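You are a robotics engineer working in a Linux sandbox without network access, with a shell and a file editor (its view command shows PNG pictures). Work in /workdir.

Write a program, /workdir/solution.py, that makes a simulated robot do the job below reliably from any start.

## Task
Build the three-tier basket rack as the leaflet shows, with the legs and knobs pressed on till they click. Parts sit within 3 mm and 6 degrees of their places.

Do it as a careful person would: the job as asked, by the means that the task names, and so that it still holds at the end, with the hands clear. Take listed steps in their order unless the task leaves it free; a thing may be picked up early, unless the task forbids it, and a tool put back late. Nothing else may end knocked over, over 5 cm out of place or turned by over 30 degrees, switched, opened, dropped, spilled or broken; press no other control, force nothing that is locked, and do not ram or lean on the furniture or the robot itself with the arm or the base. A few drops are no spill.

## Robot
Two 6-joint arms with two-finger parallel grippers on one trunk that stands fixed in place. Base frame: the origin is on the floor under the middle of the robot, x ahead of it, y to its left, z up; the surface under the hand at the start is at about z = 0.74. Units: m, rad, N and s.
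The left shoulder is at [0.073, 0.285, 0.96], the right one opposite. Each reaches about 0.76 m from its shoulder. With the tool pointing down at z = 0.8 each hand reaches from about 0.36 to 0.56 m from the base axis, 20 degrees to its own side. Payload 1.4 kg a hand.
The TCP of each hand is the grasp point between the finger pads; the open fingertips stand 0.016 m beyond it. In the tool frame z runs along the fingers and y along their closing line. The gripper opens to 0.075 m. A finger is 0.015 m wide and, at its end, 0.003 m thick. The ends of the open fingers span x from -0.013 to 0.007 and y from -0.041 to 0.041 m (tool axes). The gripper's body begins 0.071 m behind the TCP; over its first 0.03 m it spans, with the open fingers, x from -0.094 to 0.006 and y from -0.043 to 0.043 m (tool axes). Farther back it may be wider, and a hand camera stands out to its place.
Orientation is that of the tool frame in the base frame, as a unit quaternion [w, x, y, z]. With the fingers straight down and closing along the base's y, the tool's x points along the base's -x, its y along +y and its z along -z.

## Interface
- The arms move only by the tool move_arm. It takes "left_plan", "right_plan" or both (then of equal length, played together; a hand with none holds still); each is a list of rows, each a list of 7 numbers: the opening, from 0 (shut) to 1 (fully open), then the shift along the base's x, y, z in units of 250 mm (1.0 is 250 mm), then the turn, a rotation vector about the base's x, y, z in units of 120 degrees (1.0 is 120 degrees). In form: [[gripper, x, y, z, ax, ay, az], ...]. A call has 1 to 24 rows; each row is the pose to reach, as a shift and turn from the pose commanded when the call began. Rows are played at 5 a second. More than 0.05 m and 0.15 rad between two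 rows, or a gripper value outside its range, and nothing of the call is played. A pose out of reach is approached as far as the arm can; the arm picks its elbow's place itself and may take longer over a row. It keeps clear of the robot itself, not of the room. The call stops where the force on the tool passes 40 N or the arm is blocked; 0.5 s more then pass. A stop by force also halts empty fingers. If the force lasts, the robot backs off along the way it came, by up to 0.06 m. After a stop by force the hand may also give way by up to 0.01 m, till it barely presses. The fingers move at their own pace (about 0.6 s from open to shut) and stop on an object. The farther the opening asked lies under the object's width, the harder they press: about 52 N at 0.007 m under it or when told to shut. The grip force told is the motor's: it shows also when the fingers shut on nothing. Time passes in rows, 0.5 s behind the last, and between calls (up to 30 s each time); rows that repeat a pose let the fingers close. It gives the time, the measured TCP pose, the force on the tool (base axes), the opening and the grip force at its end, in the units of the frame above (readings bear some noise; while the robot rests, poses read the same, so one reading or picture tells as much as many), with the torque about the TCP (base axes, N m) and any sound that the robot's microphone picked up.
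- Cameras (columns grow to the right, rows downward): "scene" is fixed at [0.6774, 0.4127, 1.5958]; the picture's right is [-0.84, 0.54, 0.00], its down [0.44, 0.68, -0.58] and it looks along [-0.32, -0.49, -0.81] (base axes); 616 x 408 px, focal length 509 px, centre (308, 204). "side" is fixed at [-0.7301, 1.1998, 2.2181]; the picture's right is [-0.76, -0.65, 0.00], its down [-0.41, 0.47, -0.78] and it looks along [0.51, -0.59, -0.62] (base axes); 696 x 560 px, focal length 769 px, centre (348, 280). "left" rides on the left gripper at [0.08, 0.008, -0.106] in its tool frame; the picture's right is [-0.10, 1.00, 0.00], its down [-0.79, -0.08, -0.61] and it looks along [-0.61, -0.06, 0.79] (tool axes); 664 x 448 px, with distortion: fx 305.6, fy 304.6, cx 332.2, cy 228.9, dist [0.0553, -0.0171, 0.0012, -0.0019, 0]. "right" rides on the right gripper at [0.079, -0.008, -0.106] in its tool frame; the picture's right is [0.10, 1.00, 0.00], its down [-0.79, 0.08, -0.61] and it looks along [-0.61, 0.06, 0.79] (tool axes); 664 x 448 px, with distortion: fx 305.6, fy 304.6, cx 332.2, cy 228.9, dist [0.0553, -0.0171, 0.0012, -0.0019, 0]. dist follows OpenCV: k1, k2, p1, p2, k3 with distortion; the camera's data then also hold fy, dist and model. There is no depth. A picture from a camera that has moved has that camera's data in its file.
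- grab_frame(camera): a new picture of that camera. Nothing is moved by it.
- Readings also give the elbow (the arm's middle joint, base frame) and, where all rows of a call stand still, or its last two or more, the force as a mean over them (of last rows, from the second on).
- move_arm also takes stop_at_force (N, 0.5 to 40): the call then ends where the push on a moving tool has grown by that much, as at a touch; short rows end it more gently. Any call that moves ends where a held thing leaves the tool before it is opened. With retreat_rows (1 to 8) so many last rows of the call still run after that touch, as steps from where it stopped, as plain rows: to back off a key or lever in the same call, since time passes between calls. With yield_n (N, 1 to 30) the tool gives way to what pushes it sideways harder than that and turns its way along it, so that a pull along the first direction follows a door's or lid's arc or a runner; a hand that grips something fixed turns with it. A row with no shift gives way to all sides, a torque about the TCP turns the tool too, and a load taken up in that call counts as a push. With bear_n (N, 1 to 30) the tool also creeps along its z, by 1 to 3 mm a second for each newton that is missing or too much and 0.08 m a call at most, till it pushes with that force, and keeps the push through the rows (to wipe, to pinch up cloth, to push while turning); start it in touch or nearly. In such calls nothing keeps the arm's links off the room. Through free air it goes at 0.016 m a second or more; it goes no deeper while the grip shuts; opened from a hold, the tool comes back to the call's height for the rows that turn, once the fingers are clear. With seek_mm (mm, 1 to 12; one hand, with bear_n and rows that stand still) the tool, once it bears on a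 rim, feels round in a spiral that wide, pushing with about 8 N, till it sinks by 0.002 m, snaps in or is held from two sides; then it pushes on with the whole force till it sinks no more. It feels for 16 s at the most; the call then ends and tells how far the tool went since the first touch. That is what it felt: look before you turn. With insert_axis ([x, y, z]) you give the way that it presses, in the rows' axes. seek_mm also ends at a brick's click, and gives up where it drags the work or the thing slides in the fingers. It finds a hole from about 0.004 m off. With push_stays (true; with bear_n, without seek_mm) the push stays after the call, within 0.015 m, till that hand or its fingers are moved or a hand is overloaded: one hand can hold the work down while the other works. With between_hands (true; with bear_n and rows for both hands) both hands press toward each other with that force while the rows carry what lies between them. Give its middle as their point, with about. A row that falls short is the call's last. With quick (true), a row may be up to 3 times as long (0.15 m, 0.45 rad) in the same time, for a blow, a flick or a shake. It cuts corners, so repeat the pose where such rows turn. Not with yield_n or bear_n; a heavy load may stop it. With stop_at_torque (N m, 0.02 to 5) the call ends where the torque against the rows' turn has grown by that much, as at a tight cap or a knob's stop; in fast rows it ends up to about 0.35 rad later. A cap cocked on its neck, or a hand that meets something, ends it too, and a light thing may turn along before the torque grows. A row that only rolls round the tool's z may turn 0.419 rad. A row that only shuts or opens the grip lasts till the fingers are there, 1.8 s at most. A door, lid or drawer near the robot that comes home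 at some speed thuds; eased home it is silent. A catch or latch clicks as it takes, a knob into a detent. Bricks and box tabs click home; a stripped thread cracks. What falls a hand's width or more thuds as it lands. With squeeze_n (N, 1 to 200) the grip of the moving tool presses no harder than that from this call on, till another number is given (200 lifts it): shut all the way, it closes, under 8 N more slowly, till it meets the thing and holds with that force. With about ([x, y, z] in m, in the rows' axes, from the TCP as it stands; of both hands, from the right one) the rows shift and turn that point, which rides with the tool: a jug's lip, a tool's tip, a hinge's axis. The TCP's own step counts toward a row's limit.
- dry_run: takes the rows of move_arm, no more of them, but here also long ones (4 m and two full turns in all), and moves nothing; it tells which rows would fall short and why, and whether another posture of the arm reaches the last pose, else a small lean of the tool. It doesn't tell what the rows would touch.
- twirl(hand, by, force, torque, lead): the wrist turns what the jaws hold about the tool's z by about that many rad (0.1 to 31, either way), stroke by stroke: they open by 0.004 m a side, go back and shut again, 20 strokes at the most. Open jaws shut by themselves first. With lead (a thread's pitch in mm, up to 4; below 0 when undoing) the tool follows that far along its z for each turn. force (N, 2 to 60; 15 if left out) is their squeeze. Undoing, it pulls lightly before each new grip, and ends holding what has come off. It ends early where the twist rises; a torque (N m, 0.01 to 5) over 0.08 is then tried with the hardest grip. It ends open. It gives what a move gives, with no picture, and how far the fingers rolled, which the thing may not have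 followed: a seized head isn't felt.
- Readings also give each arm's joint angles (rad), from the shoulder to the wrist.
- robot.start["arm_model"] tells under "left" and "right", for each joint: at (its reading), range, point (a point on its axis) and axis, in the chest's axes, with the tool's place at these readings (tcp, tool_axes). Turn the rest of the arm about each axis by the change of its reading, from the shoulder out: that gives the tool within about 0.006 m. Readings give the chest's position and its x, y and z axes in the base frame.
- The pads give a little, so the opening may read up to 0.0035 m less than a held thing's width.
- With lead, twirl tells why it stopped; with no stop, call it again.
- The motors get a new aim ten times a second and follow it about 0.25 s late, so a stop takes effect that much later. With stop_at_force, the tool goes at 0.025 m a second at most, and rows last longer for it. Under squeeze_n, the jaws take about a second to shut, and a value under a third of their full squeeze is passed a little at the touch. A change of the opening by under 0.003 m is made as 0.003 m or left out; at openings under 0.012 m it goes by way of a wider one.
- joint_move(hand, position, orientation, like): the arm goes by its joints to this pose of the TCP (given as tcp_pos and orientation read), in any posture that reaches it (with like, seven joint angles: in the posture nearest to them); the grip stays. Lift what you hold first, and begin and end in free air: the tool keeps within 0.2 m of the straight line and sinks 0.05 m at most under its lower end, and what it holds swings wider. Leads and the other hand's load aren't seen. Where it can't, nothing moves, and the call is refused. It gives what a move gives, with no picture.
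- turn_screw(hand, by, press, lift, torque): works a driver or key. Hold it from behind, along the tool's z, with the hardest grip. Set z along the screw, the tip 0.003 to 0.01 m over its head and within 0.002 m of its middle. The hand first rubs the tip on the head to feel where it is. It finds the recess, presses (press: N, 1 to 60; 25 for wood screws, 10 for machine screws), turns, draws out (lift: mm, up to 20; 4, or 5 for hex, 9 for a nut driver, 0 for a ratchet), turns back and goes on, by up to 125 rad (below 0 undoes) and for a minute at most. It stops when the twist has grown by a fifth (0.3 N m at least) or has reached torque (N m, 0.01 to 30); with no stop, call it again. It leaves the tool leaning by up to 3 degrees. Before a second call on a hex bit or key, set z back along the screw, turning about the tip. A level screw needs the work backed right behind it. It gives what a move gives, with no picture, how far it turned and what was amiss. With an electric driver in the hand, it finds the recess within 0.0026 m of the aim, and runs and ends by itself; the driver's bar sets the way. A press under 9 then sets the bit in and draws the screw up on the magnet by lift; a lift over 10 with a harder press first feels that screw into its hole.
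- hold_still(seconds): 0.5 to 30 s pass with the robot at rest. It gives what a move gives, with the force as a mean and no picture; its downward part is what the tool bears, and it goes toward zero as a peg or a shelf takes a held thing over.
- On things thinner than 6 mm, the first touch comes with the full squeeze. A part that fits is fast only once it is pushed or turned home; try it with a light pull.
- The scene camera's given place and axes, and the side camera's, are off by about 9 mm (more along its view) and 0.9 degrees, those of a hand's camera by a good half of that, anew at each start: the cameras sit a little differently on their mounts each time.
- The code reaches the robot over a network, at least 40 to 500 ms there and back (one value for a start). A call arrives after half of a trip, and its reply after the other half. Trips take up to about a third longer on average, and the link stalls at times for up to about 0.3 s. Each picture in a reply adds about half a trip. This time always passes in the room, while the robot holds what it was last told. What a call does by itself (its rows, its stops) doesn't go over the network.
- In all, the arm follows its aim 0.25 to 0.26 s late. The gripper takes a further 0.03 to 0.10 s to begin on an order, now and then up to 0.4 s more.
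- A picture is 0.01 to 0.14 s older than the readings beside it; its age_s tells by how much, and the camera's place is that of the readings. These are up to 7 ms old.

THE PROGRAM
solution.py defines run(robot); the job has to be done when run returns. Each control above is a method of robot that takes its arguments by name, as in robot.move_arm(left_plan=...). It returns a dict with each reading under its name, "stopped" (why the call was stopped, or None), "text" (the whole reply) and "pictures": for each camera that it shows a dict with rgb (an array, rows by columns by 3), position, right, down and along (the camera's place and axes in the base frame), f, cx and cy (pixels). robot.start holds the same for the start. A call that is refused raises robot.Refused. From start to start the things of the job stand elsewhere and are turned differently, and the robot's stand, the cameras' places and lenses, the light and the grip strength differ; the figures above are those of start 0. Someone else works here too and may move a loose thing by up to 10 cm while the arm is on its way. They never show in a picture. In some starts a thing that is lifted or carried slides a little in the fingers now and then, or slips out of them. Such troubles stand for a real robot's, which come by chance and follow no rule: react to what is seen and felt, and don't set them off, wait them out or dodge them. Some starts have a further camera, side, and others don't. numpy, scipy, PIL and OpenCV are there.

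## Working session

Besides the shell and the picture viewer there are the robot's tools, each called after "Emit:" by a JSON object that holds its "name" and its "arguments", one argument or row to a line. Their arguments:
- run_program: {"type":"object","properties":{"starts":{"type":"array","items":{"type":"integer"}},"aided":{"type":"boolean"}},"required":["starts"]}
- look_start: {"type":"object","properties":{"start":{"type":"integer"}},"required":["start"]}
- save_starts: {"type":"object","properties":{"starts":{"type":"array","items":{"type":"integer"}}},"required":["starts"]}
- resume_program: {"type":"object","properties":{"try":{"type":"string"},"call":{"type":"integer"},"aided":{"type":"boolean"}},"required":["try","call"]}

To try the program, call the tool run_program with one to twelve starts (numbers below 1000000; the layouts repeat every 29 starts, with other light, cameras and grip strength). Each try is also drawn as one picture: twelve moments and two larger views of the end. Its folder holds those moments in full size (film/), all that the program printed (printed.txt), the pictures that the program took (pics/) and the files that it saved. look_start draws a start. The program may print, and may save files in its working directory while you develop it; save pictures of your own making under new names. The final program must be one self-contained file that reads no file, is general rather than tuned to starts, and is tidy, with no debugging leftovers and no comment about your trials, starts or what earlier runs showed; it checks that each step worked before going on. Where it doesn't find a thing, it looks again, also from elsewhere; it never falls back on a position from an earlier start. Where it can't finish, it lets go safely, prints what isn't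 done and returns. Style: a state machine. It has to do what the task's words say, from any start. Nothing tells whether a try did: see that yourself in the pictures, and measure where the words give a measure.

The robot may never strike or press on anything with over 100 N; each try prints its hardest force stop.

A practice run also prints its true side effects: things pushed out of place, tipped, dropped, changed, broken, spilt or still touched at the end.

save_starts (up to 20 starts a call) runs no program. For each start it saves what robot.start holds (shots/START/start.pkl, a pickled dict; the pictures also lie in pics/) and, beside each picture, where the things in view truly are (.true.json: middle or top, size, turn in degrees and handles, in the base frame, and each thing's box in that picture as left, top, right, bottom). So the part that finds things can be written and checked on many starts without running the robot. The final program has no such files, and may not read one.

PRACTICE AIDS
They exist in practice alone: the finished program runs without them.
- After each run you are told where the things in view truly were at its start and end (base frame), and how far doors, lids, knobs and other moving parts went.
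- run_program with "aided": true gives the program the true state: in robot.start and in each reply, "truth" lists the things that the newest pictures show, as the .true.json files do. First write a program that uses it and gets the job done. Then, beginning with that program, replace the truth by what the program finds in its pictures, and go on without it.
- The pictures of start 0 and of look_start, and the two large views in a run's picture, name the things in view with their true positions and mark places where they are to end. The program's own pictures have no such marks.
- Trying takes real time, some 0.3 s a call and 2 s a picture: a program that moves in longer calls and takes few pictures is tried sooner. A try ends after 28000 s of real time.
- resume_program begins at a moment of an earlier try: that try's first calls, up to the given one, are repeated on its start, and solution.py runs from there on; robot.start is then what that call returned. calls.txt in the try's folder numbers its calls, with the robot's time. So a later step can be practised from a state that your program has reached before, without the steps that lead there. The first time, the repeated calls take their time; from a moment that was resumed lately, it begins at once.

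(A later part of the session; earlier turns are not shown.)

```bash
cd /workdir && cat src/m_job.py
```

```text
# ---------------------------------------------------------------- choosing what to do

AWKWARD = 4.3


def footprint_gap(place, points):
    """How far, seen from above, the nearest of the points lies outside a basket at this pose."""
    outside = np.abs(apply(inv(place), points)[:, :2]) - BASKET.shape.high[:2]
    return np.linalg.norm(np.maximum(outside, 0), axis=1).min()


def floor_points(kind):
    """Points that fill a kind of part as seen from above."""
    xs, ys = (np.linspace(low, high, int((high - low) / 0.02) + 2) for low, high in zip(kind.shape.low[:2], kind.shape.high[:2]))
    return np.vstack([kind.skin, [(x, y, kind.shape.middle[2]) for x in xs for y in ys]])


def cheapest(options):
    return min(filter(None, options), key=lambda option: option.cost, default=None)


def first(options):
    return next(filter(None, options), None)


class Foreman:
    """Chooses the site, the next part and the way to move it."""

    def __init__(self, world, planner, scout):
        self.world, self.planner, self.scout = world, planner, scout
        self.steps = leaflet()
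        self.site = self.steps[0][0]
        self.failures, self.stuck, self.reserved = [], [], []
        self.costs = {}
        self.area = None

    def open_seats(self):
        return [seat for step in self.steps for seat in step if not seat.part]

    def step(self):
        """The open seats of the first step that has any, the farthest from the robot first."""
        step = first([seat for seat in step if not seat.part] for step in self.steps) or []
        return sorted(step, key=lambda seat: -seat.world()[0, 3])

    def supply(self):
        """The parts that would do for this step."""
        seat = self.step()[0]
        return [part for part in self.scout.of(seat.kind, seat.colour) if not part.built and part.trust() >= SURE]

    def loose_parts(self):
        return [part for part in self.world.parts if not part.built and part.kind is not HOLDER]

    def on_site(self):
        """The parts that keep the first basket off the site."""
        return [part for part in self.loose_parts() if not self.site.part and part.colour != self.site.colour
                and footprint_gap(self.site.world(), apply(part.world(), floor_points(part.kind))) < 0.012]

    def choose_site(self):
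        """Where both arms can reach all of the rack, with little in the way."""
        green = self.supply()[0]
        others = [(part, apply(part.world(), floor_points(part.kind))) for part in self.world.parts if part is not green]

        def cost(place):
            x, y = place[:2, 3]
            total = ((x - 0.435) / 0.04) ** 4 + ((y + 0.02) / 0.07) ** 4 + (wrap(yaw_of(place) - 90 * DEG, math.pi) / (14 * DEG)) ** 2
            for part, points in others:
                room = footprint_gap(place, points)
                if part.kind is HOLDER:
                    total += max(0.1 - room, 0) * 40 + 100 * (room < 0.03)
                else:
                    total += (50 if part in self.stuck else 6 if part.kind is BASKET else 1) * (room < 0.015) + 0.4 * (room < 0.035)
            points = apply(place, floor_points(BASKET))
            return total + 30 * (~self.world.bare(points)).mean() + 2000 * max(self.world.near + 0.018 - points[:, 0].min(), 0)

        options = [flat_pose(x, y, TABLE, yaw * DEG) for x in np.arange(0.39, 0.505, 0.01) for y in np.arange(-0.15, 0.11, 0.015)
                   for yaw in (80, 90, 100)]
        self.site.place = min(options, key=cost)
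        if self.area is None:
            kit = np.vstack([points for _, points in others] + [apply(place, BASKET.skin) for place in (green.place, self.site.place)])
            self.area = ConvexHull(kit[:, :2]).equations

    def ranked(self, stances, at):
        """The stances at a part or seat, the best first; those like one that has failed are disliked."""
        for stance in stances:
            stance.at = at
            stance.cost += sum(math.exp(-(size_of(gap(stance.tool, failed.tool)) / 0.03) ** 2)
                               for failed in self.failures if failed.arm is stance.arm)
        return sorted(stances, key=lambda stance: stance.cost)

    def takes(self, part, place=None, skip=()):
        place = part.world() if place is None else place
        return self.ranked([stance for arm in self.world.arms for stance in self.planner.stances(
            arm, part.kind.grasps, place @ part.kind.spins, lift_of(part), [part, *skip])], part)

    def strokes(self, part, skip):
        return self.ranked([stroke for arm in self.world.arms for stroke in self.planner.strokes(arm, part, skip)], part)

    def puts(self, seat, skip, takes=None):
        """The stances at a seat; with takes, only those with their grasps."""
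        stances = []
        for arm in self.world.arms:
            grasps = seat.kind.grasps + ([arm.grasp] if arm.held else [])
            if takes is not None:
                grasps = list(dict.fromkeys(take.grasp for take in takes if take.arm is arm))
            if grasps:
                stances += self.planner.stances(arm, grasps, seat.world() @ seat.kind.spins, seat.rise, skip, bool(seat.parent),
                                                PRESSES[1] * seat.clicks)
        return self.ranked(stances, seat)

    def ways(self, part, seats=()):
        """The takes of a part, or else the strokes, if no loose part were in the way and these seats were filled."""
        self.world.ghosts, skip = [seat.ghost for seat in seats], self.loose_parts()
        ways = self.takes(part, skip=skip)
        if part.parent is None and (not ways or ways[0].cost > 4):
            ways = sorted(ways + self.strokes(part, skip), key=lambda way: way.cost)
        self.world.ghosts = []
        return ways

    def effort(self, part, seats=()):
        """The cost of the best of these ways."""
        key = (part.middle() // 0.005).tobytes(), (self.site.place // 0.01).tobytes(), len(self.open_seats()) - len(seats)
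        if key not in self.costs:
            self.costs[key] = min([way.cost + 3 * isinstance(way, Stroke) for way in self.ways(part, seats)] + [99])
        return self.costs[key]

    def before(self, part):
        """The open seats that are filled before the last such part is needed, and the open seats of that part's step."""
        seats = self.open_seats()
        last = max(k for k, seat in enumerate(seats) if seat.takes(part))
        return seats[:last], next([seat for seat in step if not seat.part] for step in self.steps if seats[last] in step)

    def urgent(self):
        """The parts that are too far to be gripped, or that the rack is about to shut off."""
        found = []
        for part in self.loose_parts():
            if part.trust() >= SURE and any(seat.takes(part) for seat in self.open_seats()):
                now, later = self.effort(part), self.effort(part, self.before(part)[0] if part in self.supply() else self.step())
                if later > max(2.5, now + 0.8) or now > 4 and self.site.part:
                    found.append(part)
        return sorted(found, key=lambda part: (part in self.supply(), self.effort(part)))

    def next_seats(self):
        """The far seats of this step, but for those where a part would be in the way."""
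        step = self.step()
        return [seat for seat in step if seat.world()[0, 3] > step[0].world()[0, 3] - 0.06 and not self.on_site()
                and all(way.clearance(seat.kind.shape, seat.world()) > 4 * MM for way in self.reserved)]

    def bring(self, takes):
        """The best plan that takes a part straight to one of the next seats."""
        takes = [take for take in takes if take.at in self.supply()]
        skip = [take.at for take in takes[:1] if take.at is take.arm.held or not self.site.part]
        return cheapest(self.planner.connect(seat.kind, takes, self.puts(seat, skip), skip) for seat in self.next_seats() if takes)

    def deliver(self, takes):
        """The same; but where that is awkward, a plan that lays the part where it can be taken better."""
        plan = self.bring(takes)
        part = plan.take.at if plan else first(take.at for take in takes if take.at in self.supply())
        if not part or part.kind is DIVIDER or not self.next_seats() or plan and (plan.cost < AWKWARD or part.moves > 2):
            return plan
        takes = [take for take in takes if take.at is part]
        return self.set_aside(part, takes, [], self.next_seats(), plan.cost + 2 if plan else 20, np.inf) or plan

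    def spots(self, part, rest, teams):
        """Free places for a part on the bench, among the kit and near an arm of each team, with their costs; the best first."""
        count = 500
        centres = np.vstack([RANDOM.uniform([0.26, -0.55], [0.62, 0.5], (2 * count, 2)), RANDOM.normal(part.middle()[:2], 0.08, (count, 2))])
        places = poses(np.c_[centres, np.full(3 * count, TABLE)], turns(RANDOM.uniform(0, 2 * math.pi, 3 * count), 2)) @ rest
        points = floor_points(part.kind) @ np.swapaxes(places[:, :3, :3], 1, 2) + places[:, None, :3, 3]
        points[..., 2] = TABLE + 0.012
        others = cKDTree(np.vstack([apply(other.world(), floor_points(other.kind))[:, :2]
                                    for other in self.world.standing() if other is not part]))
        ok = self.world.bare(points).all(1) & (points[..., 0].min(1) > self.world.near + 0.025)
        ok &= others.query(places[:, :2, 3])[0] > 0.016
        spots = []
        for place, own in zip(places[ok], points[ok]):
            room = others.query(own[:, :2])[0].min() - 0.008
            off_site = footprint_gap(self.site.world(), own)
            tried = any(np.linalg.norm(place[:3, 3] - failed.place[:3, 3]) < part.shape.radius for failed in self.failures
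                        if isinstance(failed.at, Seat))
            if room > 0.008 and off_site > 0.03 and not tried and (room := min(room, self.world.foreign(own).min() - 0.01)) > 0.008:
                outside = (own[:, :2] @ self.area[:, :2].T + self.area[:, 2]).max()
                reaches = np.array([min(np.linalg.norm((place[:3, 3] - arm.foot)[:2]) for arm in arms) for arms in teams if arms])
                spots.append((0.02 / min(room, 0.04) + 0.05 / min(off_site, 0.1) + 2 * off_site + 25 * max(outside, 0)
                              + ((reaches.max() - 0.36) / 0.2) ** 2 + 10 * (~self.world.clean(own)).mean() ** 0.5, place))
        spots.sort(key=lambda spot: spot[0])
        return (spot for spot in spots if all(way.clearance(part.shape, spot[1]) > 8 * MM for way in self.reserved))

    def set_aside(self, part, takes, filled, seats, least=np.inf, fine=5):
        """A plan, cheaper than least, that lays a part on a free spot. When some seats have been filled, it must be
        possible to take it there; there is a fine unless it can then go straight to one of the other seats."""
        kind, best = part.kind, None
        ghosts = self.world.ghosts = [seat.ghost for seat in filled]
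        later = [put for seat in seats for put in self.puts(seat, self.loose_parts() + [part, seat.ghost])]
        self.world.ghosts = []
        for arm in dict.fromkeys(put.arm for put in later):
            for count, (cost, place) in enumerate(self.spots(part, kind.rests[0], [{take.arm for take in takes}, [arm]])):
                if count > (30 if best else 150) or cost + (3.5 if count < 10 else 5.5) > least:
                    break
                plan = self.planner.connect(kind, takes, self.puts(Seat(kind, part.colour, place), [part], takes), [part], False)
                if plan and cost + plan.cost < least:
                    self.world.ghosts = ghosts
                    again = self.takes(part, place)
                    self.world.ghosts = []
                    then = self.planner.connect(kind, again, later, [part], False)
                    cost += plan.cost + (then.cost if then else again[0].cost + fine if again else np.inf)
                    if cost < least:
                        best, least = plan, cost
        log("aside", kind.name, least)
        return best

    def put_down(self, holding):
        """A plan that leaves a held part on the bench anyhow."""
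        part, kind = holding.at, holding.at.kind
        for rest in kind.rests[:1 if kind is BASKET else None] + [kind.resting(holding.place[:3, :3])]:
            for _, place in itertools.islice(self.spots(part, rest, [[holding.arm]]), 100):
                puts = self.puts(Seat(kind, part.colour, place), [part], [holding])
                if puts:
                    return Plan(holding, puts[0])
        return None

    def blockers(self, way):
        return [part for part in self.loose_parts() if part is not way.at and way.clearance(part.shape, part.world()) < 4 * MM]

    def move(self, part):
        """A plan that takes a part toward its seat if it is due, or else to a better spot, or else rakes it nearer."""
        takes = [take for take in self.takes(part) if take.cost < self.effort(part) + 2]
        plan = self.deliver(takes)
        if takes and not plan and part.kind is not DIVIDER and part.moves < 5:
            plan = self.set_aside(part, takes, *self.before(part))
        if not plan and part.parent is None and self.effort(part) > 2.5:
            plan = first(Plan(stroke) for stroke in self.strokes(part, [part]))
        return plan

    def clear_way(self, part, depth):
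        """A plan that moves a part that keeps the hands from this one."""
        ways = {}
        for way in self.ways(part):
            ways.setdefault(tuple(self.blockers(way)), way)
        costs = {key: way.cost + sum(3 if other.kind is BASKET else 1.5 for other in key) for key, way in ways.items() if key}
        for key in sorted(costs, key=costs.get)[:4]:
            self.reserved.append(ways[key])
            plan = first(self.shift(other, depth - 1) for other in key if all(other is not way.at for way in self.reserved))
            self.reserved.pop()
            if plan:
                return plan
        return None

    def shift(self, part, depth=2):
        return self.move(part) or (self.clear_way(part, depth) if depth else None)

    def clear_site(self):
        """A plan that takes a part off the site. Where none of them can be moved, another site is chosen."""
        for _ in range(3):
            parts = sorted(self.on_site(), key=lambda part: (part.kind is not BASKET, self.effort(part)))
            plan = first(self.shift(part) for part in parts)
            if plan or not parts:
                return plan
            self.stuck += parts
            self.choose_site()
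        return None

    def plan(self):
        """The next move of a part, or None."""
        supply = sorted(self.supply(), key=self.effort)
        return (first(self.shift(part) for part in self.urgent()) or self.clear_site()
                or self.deliver(sorted((take for part in supply for take in self.takes(part)), key=lambda take: take.cost))
                or first(self.shift(part) for part in supply))

    def replan(self, holding, persist):
        """What to do with a part that is in the hand: go on to its seat, or lay it down to take it anew."""
        part, plan = holding.at, self.bring([holding])
        if plan and (part.kind is DIVIDER or persist and part.kind.firm(holding.grasp) and plan.cost < AWKWARD):
            return plan
        return self.set_aside(part, [holding], *self.before(part)) or self.put_down(holding) or plan


# ---------------------------------------------------------------- the state machine

PATIENCE = 15


class Job:
    """Each state is a method that returns the next state."""

    def __init__(self, robot):
        self.rig = Rig(robot)
        self.world = World(self.rig.arms)
        planner = Planner(self.world)
        self.mover = Mover(self.rig, planner)
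        self.scout = Scout(self.rig, self.world, self.mover)
        self.hands = Hands(self.rig, self.world, planner, self.mover, self.scout)
        self.foreman = Foreman(self.world, planner, self.scout)
        self.plan = self.stance = self.trouble = None
        self.looks = self.troubles = self.detours = 0

    def run(self, state):
        while state:
            checkpoint(self, state)
            try:
                state = state()
            except Trouble as trouble:
                print(trouble)
                self.trouble, self.troubles = trouble, self.troubles + 1
                state = self.recover if self.troubles < PATIENCE else self.give_up

    def holder(self):
        return next((arm for arm in self.rig.arms if arm.held), None)

    def survey(self):
        self.scout.survey()
        self.looks = 12
        return self.decide

    def search(self):
        log("missing", [(k.name, c) for k, c in self.scout.missing()])
        self.looks -= 1
        self.scout.search()
        return self.decide

    def decide(self):
        seat, self.stance, self.trouble = first(self.foreman.step()), None, None
        if self.holder():
            self.plan = self.foreman.replan(self.hands.holding(self.holder()), self.troubles % 3 > 0)
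            if not self.plan:
                return self.give_up
            describe(self.plan)
            return self.hand_over if self.plan.give else self.put
        if not seat:
            return self.finish
        if self.looks > 0 and self.scout.missing():
            return self.search
        if not self.foreman.supply():
            self.looks = 5
            raise Trouble(f"no {seat.colour} {seat.kind.name} can be found")
        if seat is self.foreman.site and (self.troubles or not self.detours):
            self.foreman.choose_site()
            log("site", self.foreman.site.place[:2, 3], yaw_of(self.foreman.site.place) / DEG)
        self.plan = self.foreman.plan() if self.detours < 2 * PATIENCE else None
        if not self.plan:
            self.scout.doubt(self.foreman.supply()[0])
            self.looks = 4
            raise Trouble(f"there is no way to bring a {seat.colour} {seat.kind.name} to its place")
        describe(self.plan)
        return self.take if self.plan.put else self.rake

    def rake(self):
        self.stance, self.looks, self.detours = self.plan.take, max(self.looks, 4), self.detours + 1
        self.hands.rake(self.stance)
        return self.decide

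    def take(self):
        self.stance = self.plan.take
        self.hands.take(self.stance)
        return self.hand_over if self.plan.give else self.put

    def hand_over(self):
        self.stance = None
        self.hands.hand_over(self.plan.give, self.plan.receive)
        return self.put

    def put(self):
        self.stance = self.plan.put
        arm, part, seat = self.stance.arm, self.plan.take.at, self.stance.at
        if seat.parent:
            self.hands.mate(self.stance)
            if seat.clicks:
                self.built(seat, part)
            self.hands.let_go(arm)
            return self.check
        self.hands.lay(self.stance)
        self.detours, part.moves = self.detours + 1, part.moves + 1
        if seat is self.foreman.site:
            seat.place = BASKET.level(part.place, seat.place)
            self.built(seat, part)
        return self.decide

    def check(self):
        """A part that clicked is home; any other must be seen on its seat."""
        arm, part, seat = self.plan.put.arm, self.plan.take.at, self.plan.put.at
        for attempt in range(3 * (not seat.part)):
            if attempt or isinstance(self.trouble, Lost):
                arm.trim = np.eye(4)
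                self.scout.face(arm, seat.ghost)
            seated = self.hands.check(arm, part, seat)
            if seated:
                self.built(seat, part)
            if seated is not None:
                break
        if not seat.part:
            if seated is None:
                self.scout.forget(part)
            raise Trouble(f"the {seat.kind.name} isn't on its seat")
        return self.decide

    def built(self, seat, part):
        seat.part, part.built, part.parent, part.place = part, True, seat, np.eye(4)
        self.troubles = self.detours = 0
        self.foreman.failures.clear()

    def recover(self):
        trouble, self.looks = self.trouble, max(self.looks, 8)
        if not self.world.parts:
            return self.survey
        if isinstance(trouble, Slipped):
            self.scout.forget(trouble.part)
            self.mover.glide(trouble.arm, raised(trouble.arm.node.place, 0.03))
        elif isinstance(trouble, Lost):
            arm = self.plan.put.arm
            self.mover.glide(arm, raised(arm.node.place, 0.03))
            self.mover.park(arm)
            self.scout.refind(self.plan.put.at.parent)
            return self.decide if arm.held else self.check
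        if self.stance and not isinstance(trouble, Slipped):
            self.foreman.failures.append(self.stance)
        return self.decide

    def give_up(self):
        """Lay down what is held, if there is a place for it."""
        plan = self.holder() and self.foreman.put_down(self.hands.holding(self.holder()))
        try:
            if plan:
                self.hands.lay(plan.put)
        except Trouble as trouble:
            print(trouble)
        return self.finish

    def finish(self):
        for arm in self.rig.arms:
            try:
                if arm.held:
                    self.world.remove(arm.held)
                    self.hands.let_go(arm)
                self.mover.park(arm)
            except Trouble as trouble:
                print(trouble)
        undone = [f"{seat.colour} {seat.kind.name}" for seat in self.foreman.open_seats()]
        print("Not done: " + ", ".join(undone) if undone else "The rack is built.")


def run(robot):
    job = Job(robot)
    job.run(job.survey)
```

```bash
cd /workdir && cat src/h_world.py src/i_plan.py
```

```text
# ---------------------------------------------------------------- what is known of the bench

CELL = 0.01
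CELLS = np.stack(np.meshgrid(*(np.arange(low, high + CELL / 2, CELL) for low, high in zip(BENCH_LOW, BENCH_HIGH)),
                             TABLE + CELL * np.arange(19), indexing="ij"), -1)
FAR = 0.04
WALL = 0.015


class World:
    """The parts found so far, the bench's near and right edges (a wall stands just beyond the right one), and the space
    over the bench that no camera has yet seen to be empty."""

    def __init__(self, arms):
        self.arms = arms
        self.parts, self.ghosts = [], []
        self.unknown = np.ones(CELLS.shape[:3], bool)
        self.cleanness = np.zeros(CELLS.shape[:2])
        self.near, self.right = 0.385, -0.48
        self.field = None

    def bodies(self):
        return [body for part in self.parts for body in [part] + part.contents]

    def standing(self):
        """The bodies that no hand holds."""
        return [body for body in self.bodies() if all(body is not arm.held for arm in self.arms)]

    def remove(self, part):
        for group in [self.parts] + [other.contents for other in self.parts]:
            if part in group:
                group.remove(part)

    def carve(self, view):
        """Whatever lies between the camera and the bench or a known part is empty."""
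        bench, known = (view.likeness("bench") > 0).astype(np.uint8), np.zeros(view.open.shape, np.uint8)
        for body in self.standing():
            if body.middle()[2] < TABLE + 0.06:
                known |= cv2.dilate(view.silhouette(body.shape, body.world()), disc(3))
        plain = cv2.morphologyEx(bench | (view.likeness("yellow") > 0), cv2.MORPH_OPEN, disc(2))
        plain = cv2.morphologyEx(plain | known, cv2.MORPH_CLOSE, disc(4))
        ok, at, _ = self.steeply_seen(view, CELLS[self.unknown])
        ok[ok] = plain[at] > 0
        self.unknown[self.unknown] = ~ok
        self.field = None
        ok, at, ranges = self.steeply_seen(view, CELLS[:, :, 0])
        to_dirt = cv2.distanceTransform(bench | known | (view.open == 0), cv2.DIST_L2, 3)[at] * ranges / view.focus[0]
        votes = np.where(to_dirt < 0.7 * CELL, -1.5, np.where(known[at], 0.2, 1)) * np.minimum(0.35 / ranges, 1) ** 2
        self.cleanness[ok] = np.clip(self.cleanness[ok] + votes, -1, 1.4)
        top = ndimage.binary_opening(~self.unknown[:, :, 0] & (self.cleanness > 0), np.ones((3, 3)))
        self.near = min([0.385] + list(CELLS[top.sum(1) > 14, 0, 0, 0] - CELL))
        self.right = min([-0.48] + list(CELLS[0, top.sum(0) > 6, 0, 1] - CELL))

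    @staticmethod
    def steeply_seen(view, points):
        """Which points a picture shows from above, and their pixels and ranges."""
        eye = view.world()[:3, 3]
        pixels, ok = view.shown(apply(inv(view.world()), points))
        ranges = np.linalg.norm(points - eye, axis=-1)
        ok &= eye[2] - points[..., 2] > 0.35 * ranges
        return ok, tuple(pixels[ok].round().astype(int).T[::-1]), ranges[ok]

    def foreign(self, points):
        """How far points lie from anything unknown that stands on the bench."""
        if self.field is None:
            solid = np.logical_and.accumulate(self.unknown, 2)
            solid[..., :2] &= solid[..., 2:3]
            solid = ndimage.binary_opening(solid, np.ones((2, 2, 1)))
            solid[(CELLS[..., 0] < self.near + 0.025) | (CELLS[..., 1] < self.right + 0.025)] = False
            padded = np.pad(solid, ((10, 10), (10, 10), (0, 10)))
            self.field = (ndimage.distance_transform_edt(~padded) - ndimage.distance_transform_edt(padded)) * CELL
        index = (points - CELLS[0, 0, 0]) / CELL + [10, 10, 0]
        return ndimage.map_coordinates(self.field, index.T, order=1, mode="nearest") - 0.4 * CELL

    @staticmethod
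    def under(points):
        """The index of the bench's cell under each point."""
        index = np.clip(((points[..., :2] - BENCH_LOW) / CELL).round().astype(int), 0, np.array(CELLS.shape[:2]) - 1)
        return index[..., 0], index[..., 1]

    def bare(self, points):
        """Whether the bench has been seen under each point."""
        return ~self.unknown[:, :, 0][self.under(points)]

    def clean(self, points):
        """Whether not even a thin thing, such as a cable, lies under each point."""
        return self.cleanness[self.under(points)] > 0

    def room(self, centres, radii, skip=(), other=None, far=FAR):
        """For each set of balls, how far it is from touching anything or the other balls, up to far."""
        sets = centres.reshape(-1, len(radii), 3)
        rooms = np.minimum((np.minimum(sets[..., 2] - TABLE, sets[..., 1] - self.right + WALL) - radii).min(1), far)
        clear = rooms > -5 * MM
        if clear.any():
            points, sizes = sets[clear].reshape(-1, 3), np.tile(radii, clear.sum())
            room = np.minimum(self.foreign(points) - sizes, np.repeat(rooms[clear], len(radii)))
            lows, highs = (np.ascontiguousarray(points.T) + sign * (sizes + np.maximum(room, 0)) for sign in (-1, 1))
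            near = (lows[0] < TRUNK.high[0] + 5 * MM) & (sizes < 0.053)
            room[near] = np.minimum(room[near], TRUNK.distance(points[near]) - sizes[near] - 5 * MM)
            for body in self.standing() + self.ghosts:
                if body not in skip:
                    place = body.world()
                    middle, half = apply(place, body.shape.middle), np.abs(place[:3, :3]) @ (body.shape.high - body.shape.low) / 2
                    near = np.flatnonzero(((lows < (middle + half)[:, None]) & (highs > (middle - half)[:, None])).all(0))
                    if len(near):
                        room[near] = np.minimum(room[near], body.shape.distance(apply(inv(place), points[near])) - sizes[near])
            if other:
                room = np.minimum(room, ball_room(points, *other, far + radii.max()) - sizes)
            rooms[clear] = room.reshape(-1, len(radii)).min(1)
        return rooms.reshape(centres.shape[:-2])


def ball_room(points, centres, radii, far=0.1):
    """How far each point lies outside all of these balls, up to far."""
    room, reach = np.full(len(points), far), far + radii[:, None]
    near = np.arange(len(points))
    for axis, (low, high) in enumerate(zip((centres - reach).min(0), (centres + reach).max(0))):
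        near = near[(points[near, axis] > low) & (points[near, axis] < high)]
    for chunk in np.array_split(near, len(near) // 4000 + 1):
        room[chunk] = np.minimum((cdist(points[chunk], centres) - radii).min(1), far)
    return room


# ---------------------------------------------------------------- planning

STANDOFF = 0.045
CAMERA = np.array([0.08, 0, -0.106])
RANDOM = np.random.default_rng(1)


class Stance:
    """An arm with a grasp on a part: the part's pose, the arm's angles, how much this is disliked, the part or seat
    that it is at, and angles that it passes on its way in and out."""

    def __init__(self, arm, grasp, place, q, cost, sweep=()):
        self.arm, self.grasp, self.place, self.q, self.cost = arm, grasp, place, q, cost
        self.tool = place @ grasp.tool
        self.at, self.sweep = None, np.array([q, *sweep])

    def balls(self):
        centres, radii = self.arm.balls(self.sweep, self.grasp.opening)
        return centres.reshape(-1, 3), np.tile(radii, len(centres))

    def clearance(self, shape, place):
        centres, radii = self.balls()
        return (shape.distance(apply(inv(place), centres)) - radii).min()


class Stroke(Stance):
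    """The shut fingers come down on the far side of a part and rake it nearer. The tool goes through four poses."""

    def __init__(self, arm, part, tools, sweep, cost):
        super().__init__(arm, Grasp(inv(part.world()) @ tools[1], 0, 0), part.world(), sweep[1], cost, sweep)
        self.tools = tools
        self.raked = apply(pose(tools[2, :3, 3] - tools[1, :3, 3] + 5 * MM * EZ) @ part.world(), part.kind.skin)

    def balls(self):
        centres, radii = super().balls()
        return np.vstack([centres, self.raked]), np.append(radii, np.zeros(len(self.raked)))


class Plan:
    """How a part gets to a goal: taken up, perhaps given to the other hand and received there, and put in place.
    A plan with no put is a stroke."""

    def __init__(self, take, put=None, give=None, receive=None):
        self.take, self.put, self.give, self.receive = take, put, give, receive
        self.cost = take.cost + (put.cost if put else 0) + (1.5 + give.cost + receive.cost if give else 0)


def backed(tools, distance):
    return tools @ pose(-distance * EZ)


def raised(tools, height):
    return pose(height * EZ) @ tools


def strain(q, slack):
    """How much a posture is disliked."""
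    return 0.04 / np.maximum(slack, 0.02) + 0.15 * q[..., 4] ** 2 + 0.04 * q[..., 5] ** 2


class Planner:
    def __init__(self, world):
        self.world = world
        self.pairs = {}

    def stances(self, arm, grasps, places, rise, skip, mating=False, press=0.0):
        """For each grasp that the arm can take on a part, and raise it with, the best stance. The places are poses of
        the part that look alike. When mating, the camera must see under the part; press is a force to be exerted."""
        tools = places[None] @ np.array([grasp.tool for grasp in grasps])[:, None]
        which, spin = np.nonzero(tools[..., 2, 2] < -0.45)
        tools = tools[which, spin]
        q, slack = arm.solve(tools)
        ok = slack > 0.1
        which, spin, tools, q, slack = (a[ok] for a in (which, spin, tools, q, slack))
        up, up_slack = arm.solve(raised(tools, rise))
        back, back_slack = arm.solve(backed(tools, STANDOFF))
        slack = np.minimum(slack, np.minimum(up_slack, back_slack) + 0.06)
        if press:
            slack = np.minimum(slack, arm.slack(q + arm.pushing(q, places[0, :3, 3], -press * EZ)) + 0.1)
        cost = strain(q, slack) + 1.5 * (1 + tools[:, 2, 2]) + np.array([grasp.cost for grasp in grasps])[which]
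        if mating:
            sight = unit(tools[:, :3, 3] + tools[:, :3, :3] @ CAMERA - tools[:, :3, 3] + 0.04 * EZ)
            cost += np.maximum(sight[:, 2] - 0.8, 0) * 8 + np.maximum(0.4 - slack, 0) * 4
        order = [k for k in np.argsort(cost) if slack[k] > 0.1]
        queues, best = {}, {}
        for k in order:
            queues.setdefault(which[k], []).append(k)
        parked = arm.other.balls(arm.other.parking, OPEN)
        for rank in (0, 1, 3, 6, 10):
            chosen = np.array([queue[rank] for j, queue in queues.items()
                               if len(queue) > rank and (j not in best or cost[queue[rank]] + 0.15 < best[j].cost)], int)
            openings, room = np.array([grasps[j].opening for j in which[chosen]]), np.full(len(chosen), 0.02)
            for angles, spare in ((q, 0), ((2 * q + back) / 3, 1 * MM), (back, 6 * MM), (up, 1 * MM)):
                ok = room > 1.5 * MM
                if ok.any():
                    balls = arm.balls(angles[chosen[ok]], openings[ok])
                    room[ok] = np.minimum(room[ok], self.world.room(*balls, skip, parked, 0.02 + spare) - spare)
            for k, clear in zip(chosen, room):
                total = cost[k] + 1.2 * MM / max(clear, MM) - 0.03
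                if clear > 1.5 * MM and total < (best[which[k]].cost if which[k] in best else np.inf):
                    best[which[k]] = Stance(arm, grasps[which[k]], places[spin[k]], q[k], total, (back[k], up[k]))
        return sorted(best.values(), key=lambda stance: stance.cost)

    def strokes(self, arm, part, skip):
        """The strokes with which an arm can rake a part toward its foot."""
        middle, top = part.middle() * [1, 1, 0], apply(part.world(), part.shape.corners)[:, 2].max()
        outward, line = unit((middle - arm.foot) * [1, 1, 0]), np.arange(-part.shape.radius, part.shape.radius, MM)
        depths = part.shape.distance(apply(inv(part.world()), middle + (top - 3 * MM) * EZ + line[:, None] * outward))
        ridge = line[depths < max(depths.min(), 0) + MM]
        hollows = [at for at in ridge[0] + [0.012, 0.025, 0.05] if at < ridge[-1] and np.interp(at, line, depths) > 5 * MM]
        beyond, tilt, roll, pull = (grid.ravel() for grid in np.meshgrid(
            hollows + list(ridge[-1] + np.array([1, 5, 9, 13, 18]) * MM), np.arange(20, 70, 3) * DEG,
            np.array([-100, -90, -70, -35, 0, 35, 70, 90, 100]) * DEG, [0.06, 0.035]))
        axes = turns(math.atan2(outward[1], outward[0]), 2) @ turns(math.pi - tilt, 1) @ turns(roll, 2)
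        bottoms = gripper_balls(poses(np.zeros(3), axes), 0.0)[..., 2] - HAND[:, 3]
        low = max(top - 0.025, TABLE + 4 * MM)
        points = middle + beyond[:, None] * outward - 14 * MM * axes[..., 2] * [1, 1, 0] + (low - bottoms.min(1))[:, None] * EZ
        lift, back = (top + 0.015 - low) * EZ, pull[:, None] * outward
        tools = poses(np.stack([points + lift, points, points - back, points - back + lift], 1), axes[:, None])
        q, slack = arm.solve(tools)
        spare = bottoms[:, HAND[:, 2] < -0.025].min(1) - bottoms.min(1)
        cost = 4 + 1.5 * tilt + 20 * np.minimum(beyond.max() - beyond, 0.03) - 25 * pull + 0.3 * strain(q[:, 1], slack.min(1))
        order = [k for k in np.argsort(cost) if slack[k].min() > 0.04 and spare[k] > 5 * MM]
        parked, found = arm.other.balls(arm.other.parking, OPEN), []
        for k in order[:20] + order[20::len(order) // 30 + 1]:
            stroke = Stroke(arm, part, tools[k], q[k], cost[k])
            if self.world.room(*stroke.balls(), skip, parked) > 2 * MM:
                found.append(stroke)
        return found

    def connect(self, kind, takes, puts, skip, passing=True):
        """The best plan from any of the takes to any of the puts."""
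        direct = [Plan(take, put) for take in takes for put in puts if take.grasp is put.grasp and take.arm is put.arm]
        best = min(direct, key=lambda plan: plan.cost, default=None)
        for arm in self.world.arms if passing else ():
            gives = [take for take in takes if take.arm is arm][:45]
            receives = [put for put in puts if put.arm is not arm][:30]
            if gives and receives:
                best = self.hand_over(kind, gives, receives, skip, best)
        return best

    def meetings(self, kind, first, second):
        """The poses, in the first hand's axes, at which a second hand can take a part from it, and how tight they are."""
        if (first, second) not in self.pairs:
            tools = inv(first.tool) @ kind.spins[::3 if kind.fold > 2 else 1] @ second.tool
            room = np.full(len(tools), FAR)
            for giver_back, opening, taker_back in ((0, first.opening, 0), (0, first.width, 0.015), (0.015, first.opening, 0)):
                ok = room > 3 * MM
                if ok.any():
                    giver = gripper_balls(pose(-giver_back * EZ), opening)
                    taker = gripper_balls(backed(tools[ok], taker_back), second.opening)
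                    gaps = ball_room(taker.reshape(-1, 3), giver, HAND[:, 3]).reshape(ok.sum(), -1) - HAND[:, 3]
                    room[ok] = np.minimum(room[ok], gaps.min(1))
            self.pairs[first, second] = [(tool, 4 * MM / clear) for tool, clear in zip(tools, room) if clear > 3 * MM]
        return self.pairs[first, second]

    def offers(self, arm, skip):
        """Tool poses at which an arm may hold something out to the other one, with their angles and costs."""
        n = 2500
        points = RANDOM.uniform([0.27, -0.2, 0.83], [0.46, 0.2, 1.08], (n, 3))
        azimuth = np.arctan2(points[:, 1] - arm.foot[1], points[:, 0] - arm.foot[0])
        tilt, swing, roll = RANDOM.uniform([-10, -50, -105], [85, 50, 105], (n, 3)).T * DEG
        tools = poses(points, turns(azimuth, 2) @ turns(math.pi - tilt, 1) @ turns(swing, 0) @ turns(roll, 2))
        q, slack = arm.solve(tools)
        slack = np.minimum(slack, arm.solve(backed(tools, STANDOFF))[1] + 0.06)
        cost = strain(q, slack) + 4 * (points[:, 2] - 0.83) + 8 * np.maximum(0.33 - points[:, 0], 0)
        for body in self.world.standing():
            if body.kind is BASKET and body not in skip:
                local = np.abs(apply(inv(body.world()), points))
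                cost += 0.7 * ((local[:, 0] < 0.125) & (local[:, 1] < 0.095))
        best = [k for k in np.argsort(cost) if slack[k] > 0.15][:1200]
        ok = self.world.room(*arm.balls(q[best], 0.04), skip) > 0.025
        return tools[best][ok], q[best][ok], cost[best][ok]

    def hand_over(self, kind, takes, puts, skip, best):
        """A plan by way of the other hand, if there is one that beats the best so far."""
        giver, taker = takes[0].arm, puts[0].arm
        pairs = sorted(((take, put) for take in takes for put in puts), key=lambda pair: pair[0].cost + pair[1].cost)
        offers, budget = None, 500
        for take, put in pairs:
            base = take.cost + put.cost + 1.5
            if budget < 0 or (best and base + 1.2 > best.cost):
                break
            for relative, tightness in self.meetings(kind, take.grasp, put.grasp):
                tools, qs, costs = offers = offers or self.offers(giver, skip)
                budget -= 4 if best else 1
                likely = np.flatnonzero(tools[:, 2, :3] @ relative[:3, 2] < 0.1)
                q, slack = taker.solve(tools[likely] @ relative)
                back, back_slack = taker.solve(backed(tools[likely] @ relative, STANDOFF))
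                slack = np.minimum(slack, back_slack + 0.06)
                extra = strain(q, slack) + tightness
                total = np.where(slack > 0.15, base + costs[likely] + extra, np.inf)
                for k in np.argsort(total)[:3]:
                    if total[k] >= (best.cost if best else np.inf):
                        break
                    place = tools[likely[k]] @ inv(take.grasp.tool)
                    holding = giver.balls(qs[likely[k]], take.grasp.width, apply(inv(take.grasp.tool), kind.skin))
                    coming = taker.balls(np.array([q[k], back[k]]), put.grasp.opening)
                    bare = giver.balls(qs[likely[k]], take.grasp.width)
                    if (self.world.room(*holding, skip) > 0.025 and self.world.room(*coming, skip).min() > 0.02
                            and self.world.room(*coming, skip, bare).min() > 3 * MM):
                        received = tools[likely[k]] @ relative @ inv(put.grasp.tool)
                        best = Plan(take, put, Stance(giver, take.grasp, place, qs[likely[k]], costs[likely[k]]),
                                    Stance(taker, put.grasp, received, q[k], extra[k]))
                        break
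        return best

    def lifted(self, arm, q, height):
        """Angles that hold the tool higher, and nearer to the arm's foot if they must."""
        tool = arm.tool(q)
        inward = unit((arm.foot - tool[:3, 3]) * [1, 1, 0])
        for pull in (0, 0.25, 0.5, 1):
            angles, slack = arm.solve(pose(height * (EZ + pull * inward)) @ tool)
            if slack > 0.04:
                return angles
        return q - [0, 2 * height, 0, 0, 0, 0]

    def route(self, arm, goal, opening, skip=(), margin=0.02):
        """Angles that lead the arm and its load to the goal with room to spare, or None."""
        start, load = arm.q, arm.load()
        other = arm.other.balls(arm.other.q, arm.other.opening, arm.other.load())
        tips, radii = arm.balls(np.array([start, goal]), opening, load)
        ends = self.world.room(tips, radii, skip, other) - 1.5 * MM

        def clear(corners):
            centres = arm.balls(spaced(corners, 0.03), opening, load)[0]
            gone, left = (np.linalg.norm(centres[:, :8] - tip[:8], axis=2).max(1) for tip in tips)
            needed = np.minimum(margin, np.minimum(ends[0] + 0.15 * gone, ends[1] + 0.15 * left))
            return (self.world.room(centres, radii, skip, other) >= needed).all()

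        def exits(q):
            return ([[]] + [[self.lifted(arm, q, height)] for height in (0.04, 0.08, 0.14, 0.22)]
                    + [[self.lifted(arm, q, 0.03), self.lifted(arm, q, height)] for height in (0.1, 0.2)]
                    + [[angles] for angles, slack in zip(*arm.solve(np.array([backed(arm.tool(q), d) for d in (0.05, 0.1)])))
                       if slack > 0.04])

        outs = [[start] + way for way in exits(start) if not way or clear([start] + way)]
        ins = [way[::-1] + [goal] for way in exits(goal) if not way or clear(way[::-1] + [goal])]
        options = sorted((a + b for a in outs for b in ins), key=length_of)
        for corners in options[:30]:
            if clear(corners):
                return corners
        return self.wander(arm, outs, ins, clear) or (self.route(arm, goal, opening, skip, 0.008) if margin > 0.01 else None)

    @staticmethod
    def wander(arm, outs, ins, clear):
        """Grow ways at random from both ends of a route till two of them meet, and cut the corners that aren't needed."""
        ends = np.array([outs[0][0], ins[0][-1], arm.parking])
        low = np.maximum(ends.min(0) - [0.4, 0.6, 0.3, 0.6, 0.4, 0.4], arm.limits[:, 0] + 0.1)
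        high = np.minimum(ends.max(0) + 0.4, arm.limits[:, 1] - 0.1)
        trees = [list(outs), [way[::-1] for way in ins]]
        for turn in range(300):
            aim, reached = RANDOM.uniform(low, high), []
            for tree in trees[::(-1) ** turn]:
                way = min(tree, key=lambda way: length_of([way[-1], aim]))
                if not reached:
                    aim = way[-1] + (aim - way[-1]) * min(RANDOM.uniform(0.08, 0.6) / length_of([way[-1], aim]), 1)
                if abs(aim[4]) > 1.25 or aim[2] < 0.3 or not clear([way[-1], aim]):
                    break
                reached.append(way + [aim])
                tree.append(reached[-1])
            if len(reached) == 2:
                corners = trees[0][-1] + trees[1][-1][-2::-1]
                for k in range(len(corners) - 2, 0, -1):
                    if clear([corners[k - 1], corners[k + 1]]):
                        del corners[k]
                return corners
        return None


LEVERS = np.array([1.0, 1.0, 0.8, 0.55, 0.45, 0.35])


def length_of(corners):
    return np.linalg.norm(np.diff(corners, axis=0) * LEVERS, axis=1).sum()


def spaced(corners, step):
    """Angles along a path of corners, at most a step apart."""
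    path = [np.asarray(corners[0])]
    for a, b in zip(corners, corners[1:]):
        n = int(length_of([a, b]) / step) + 1
        path += [a + (b - a) * (k + 1) / n for k in range(n)]
```

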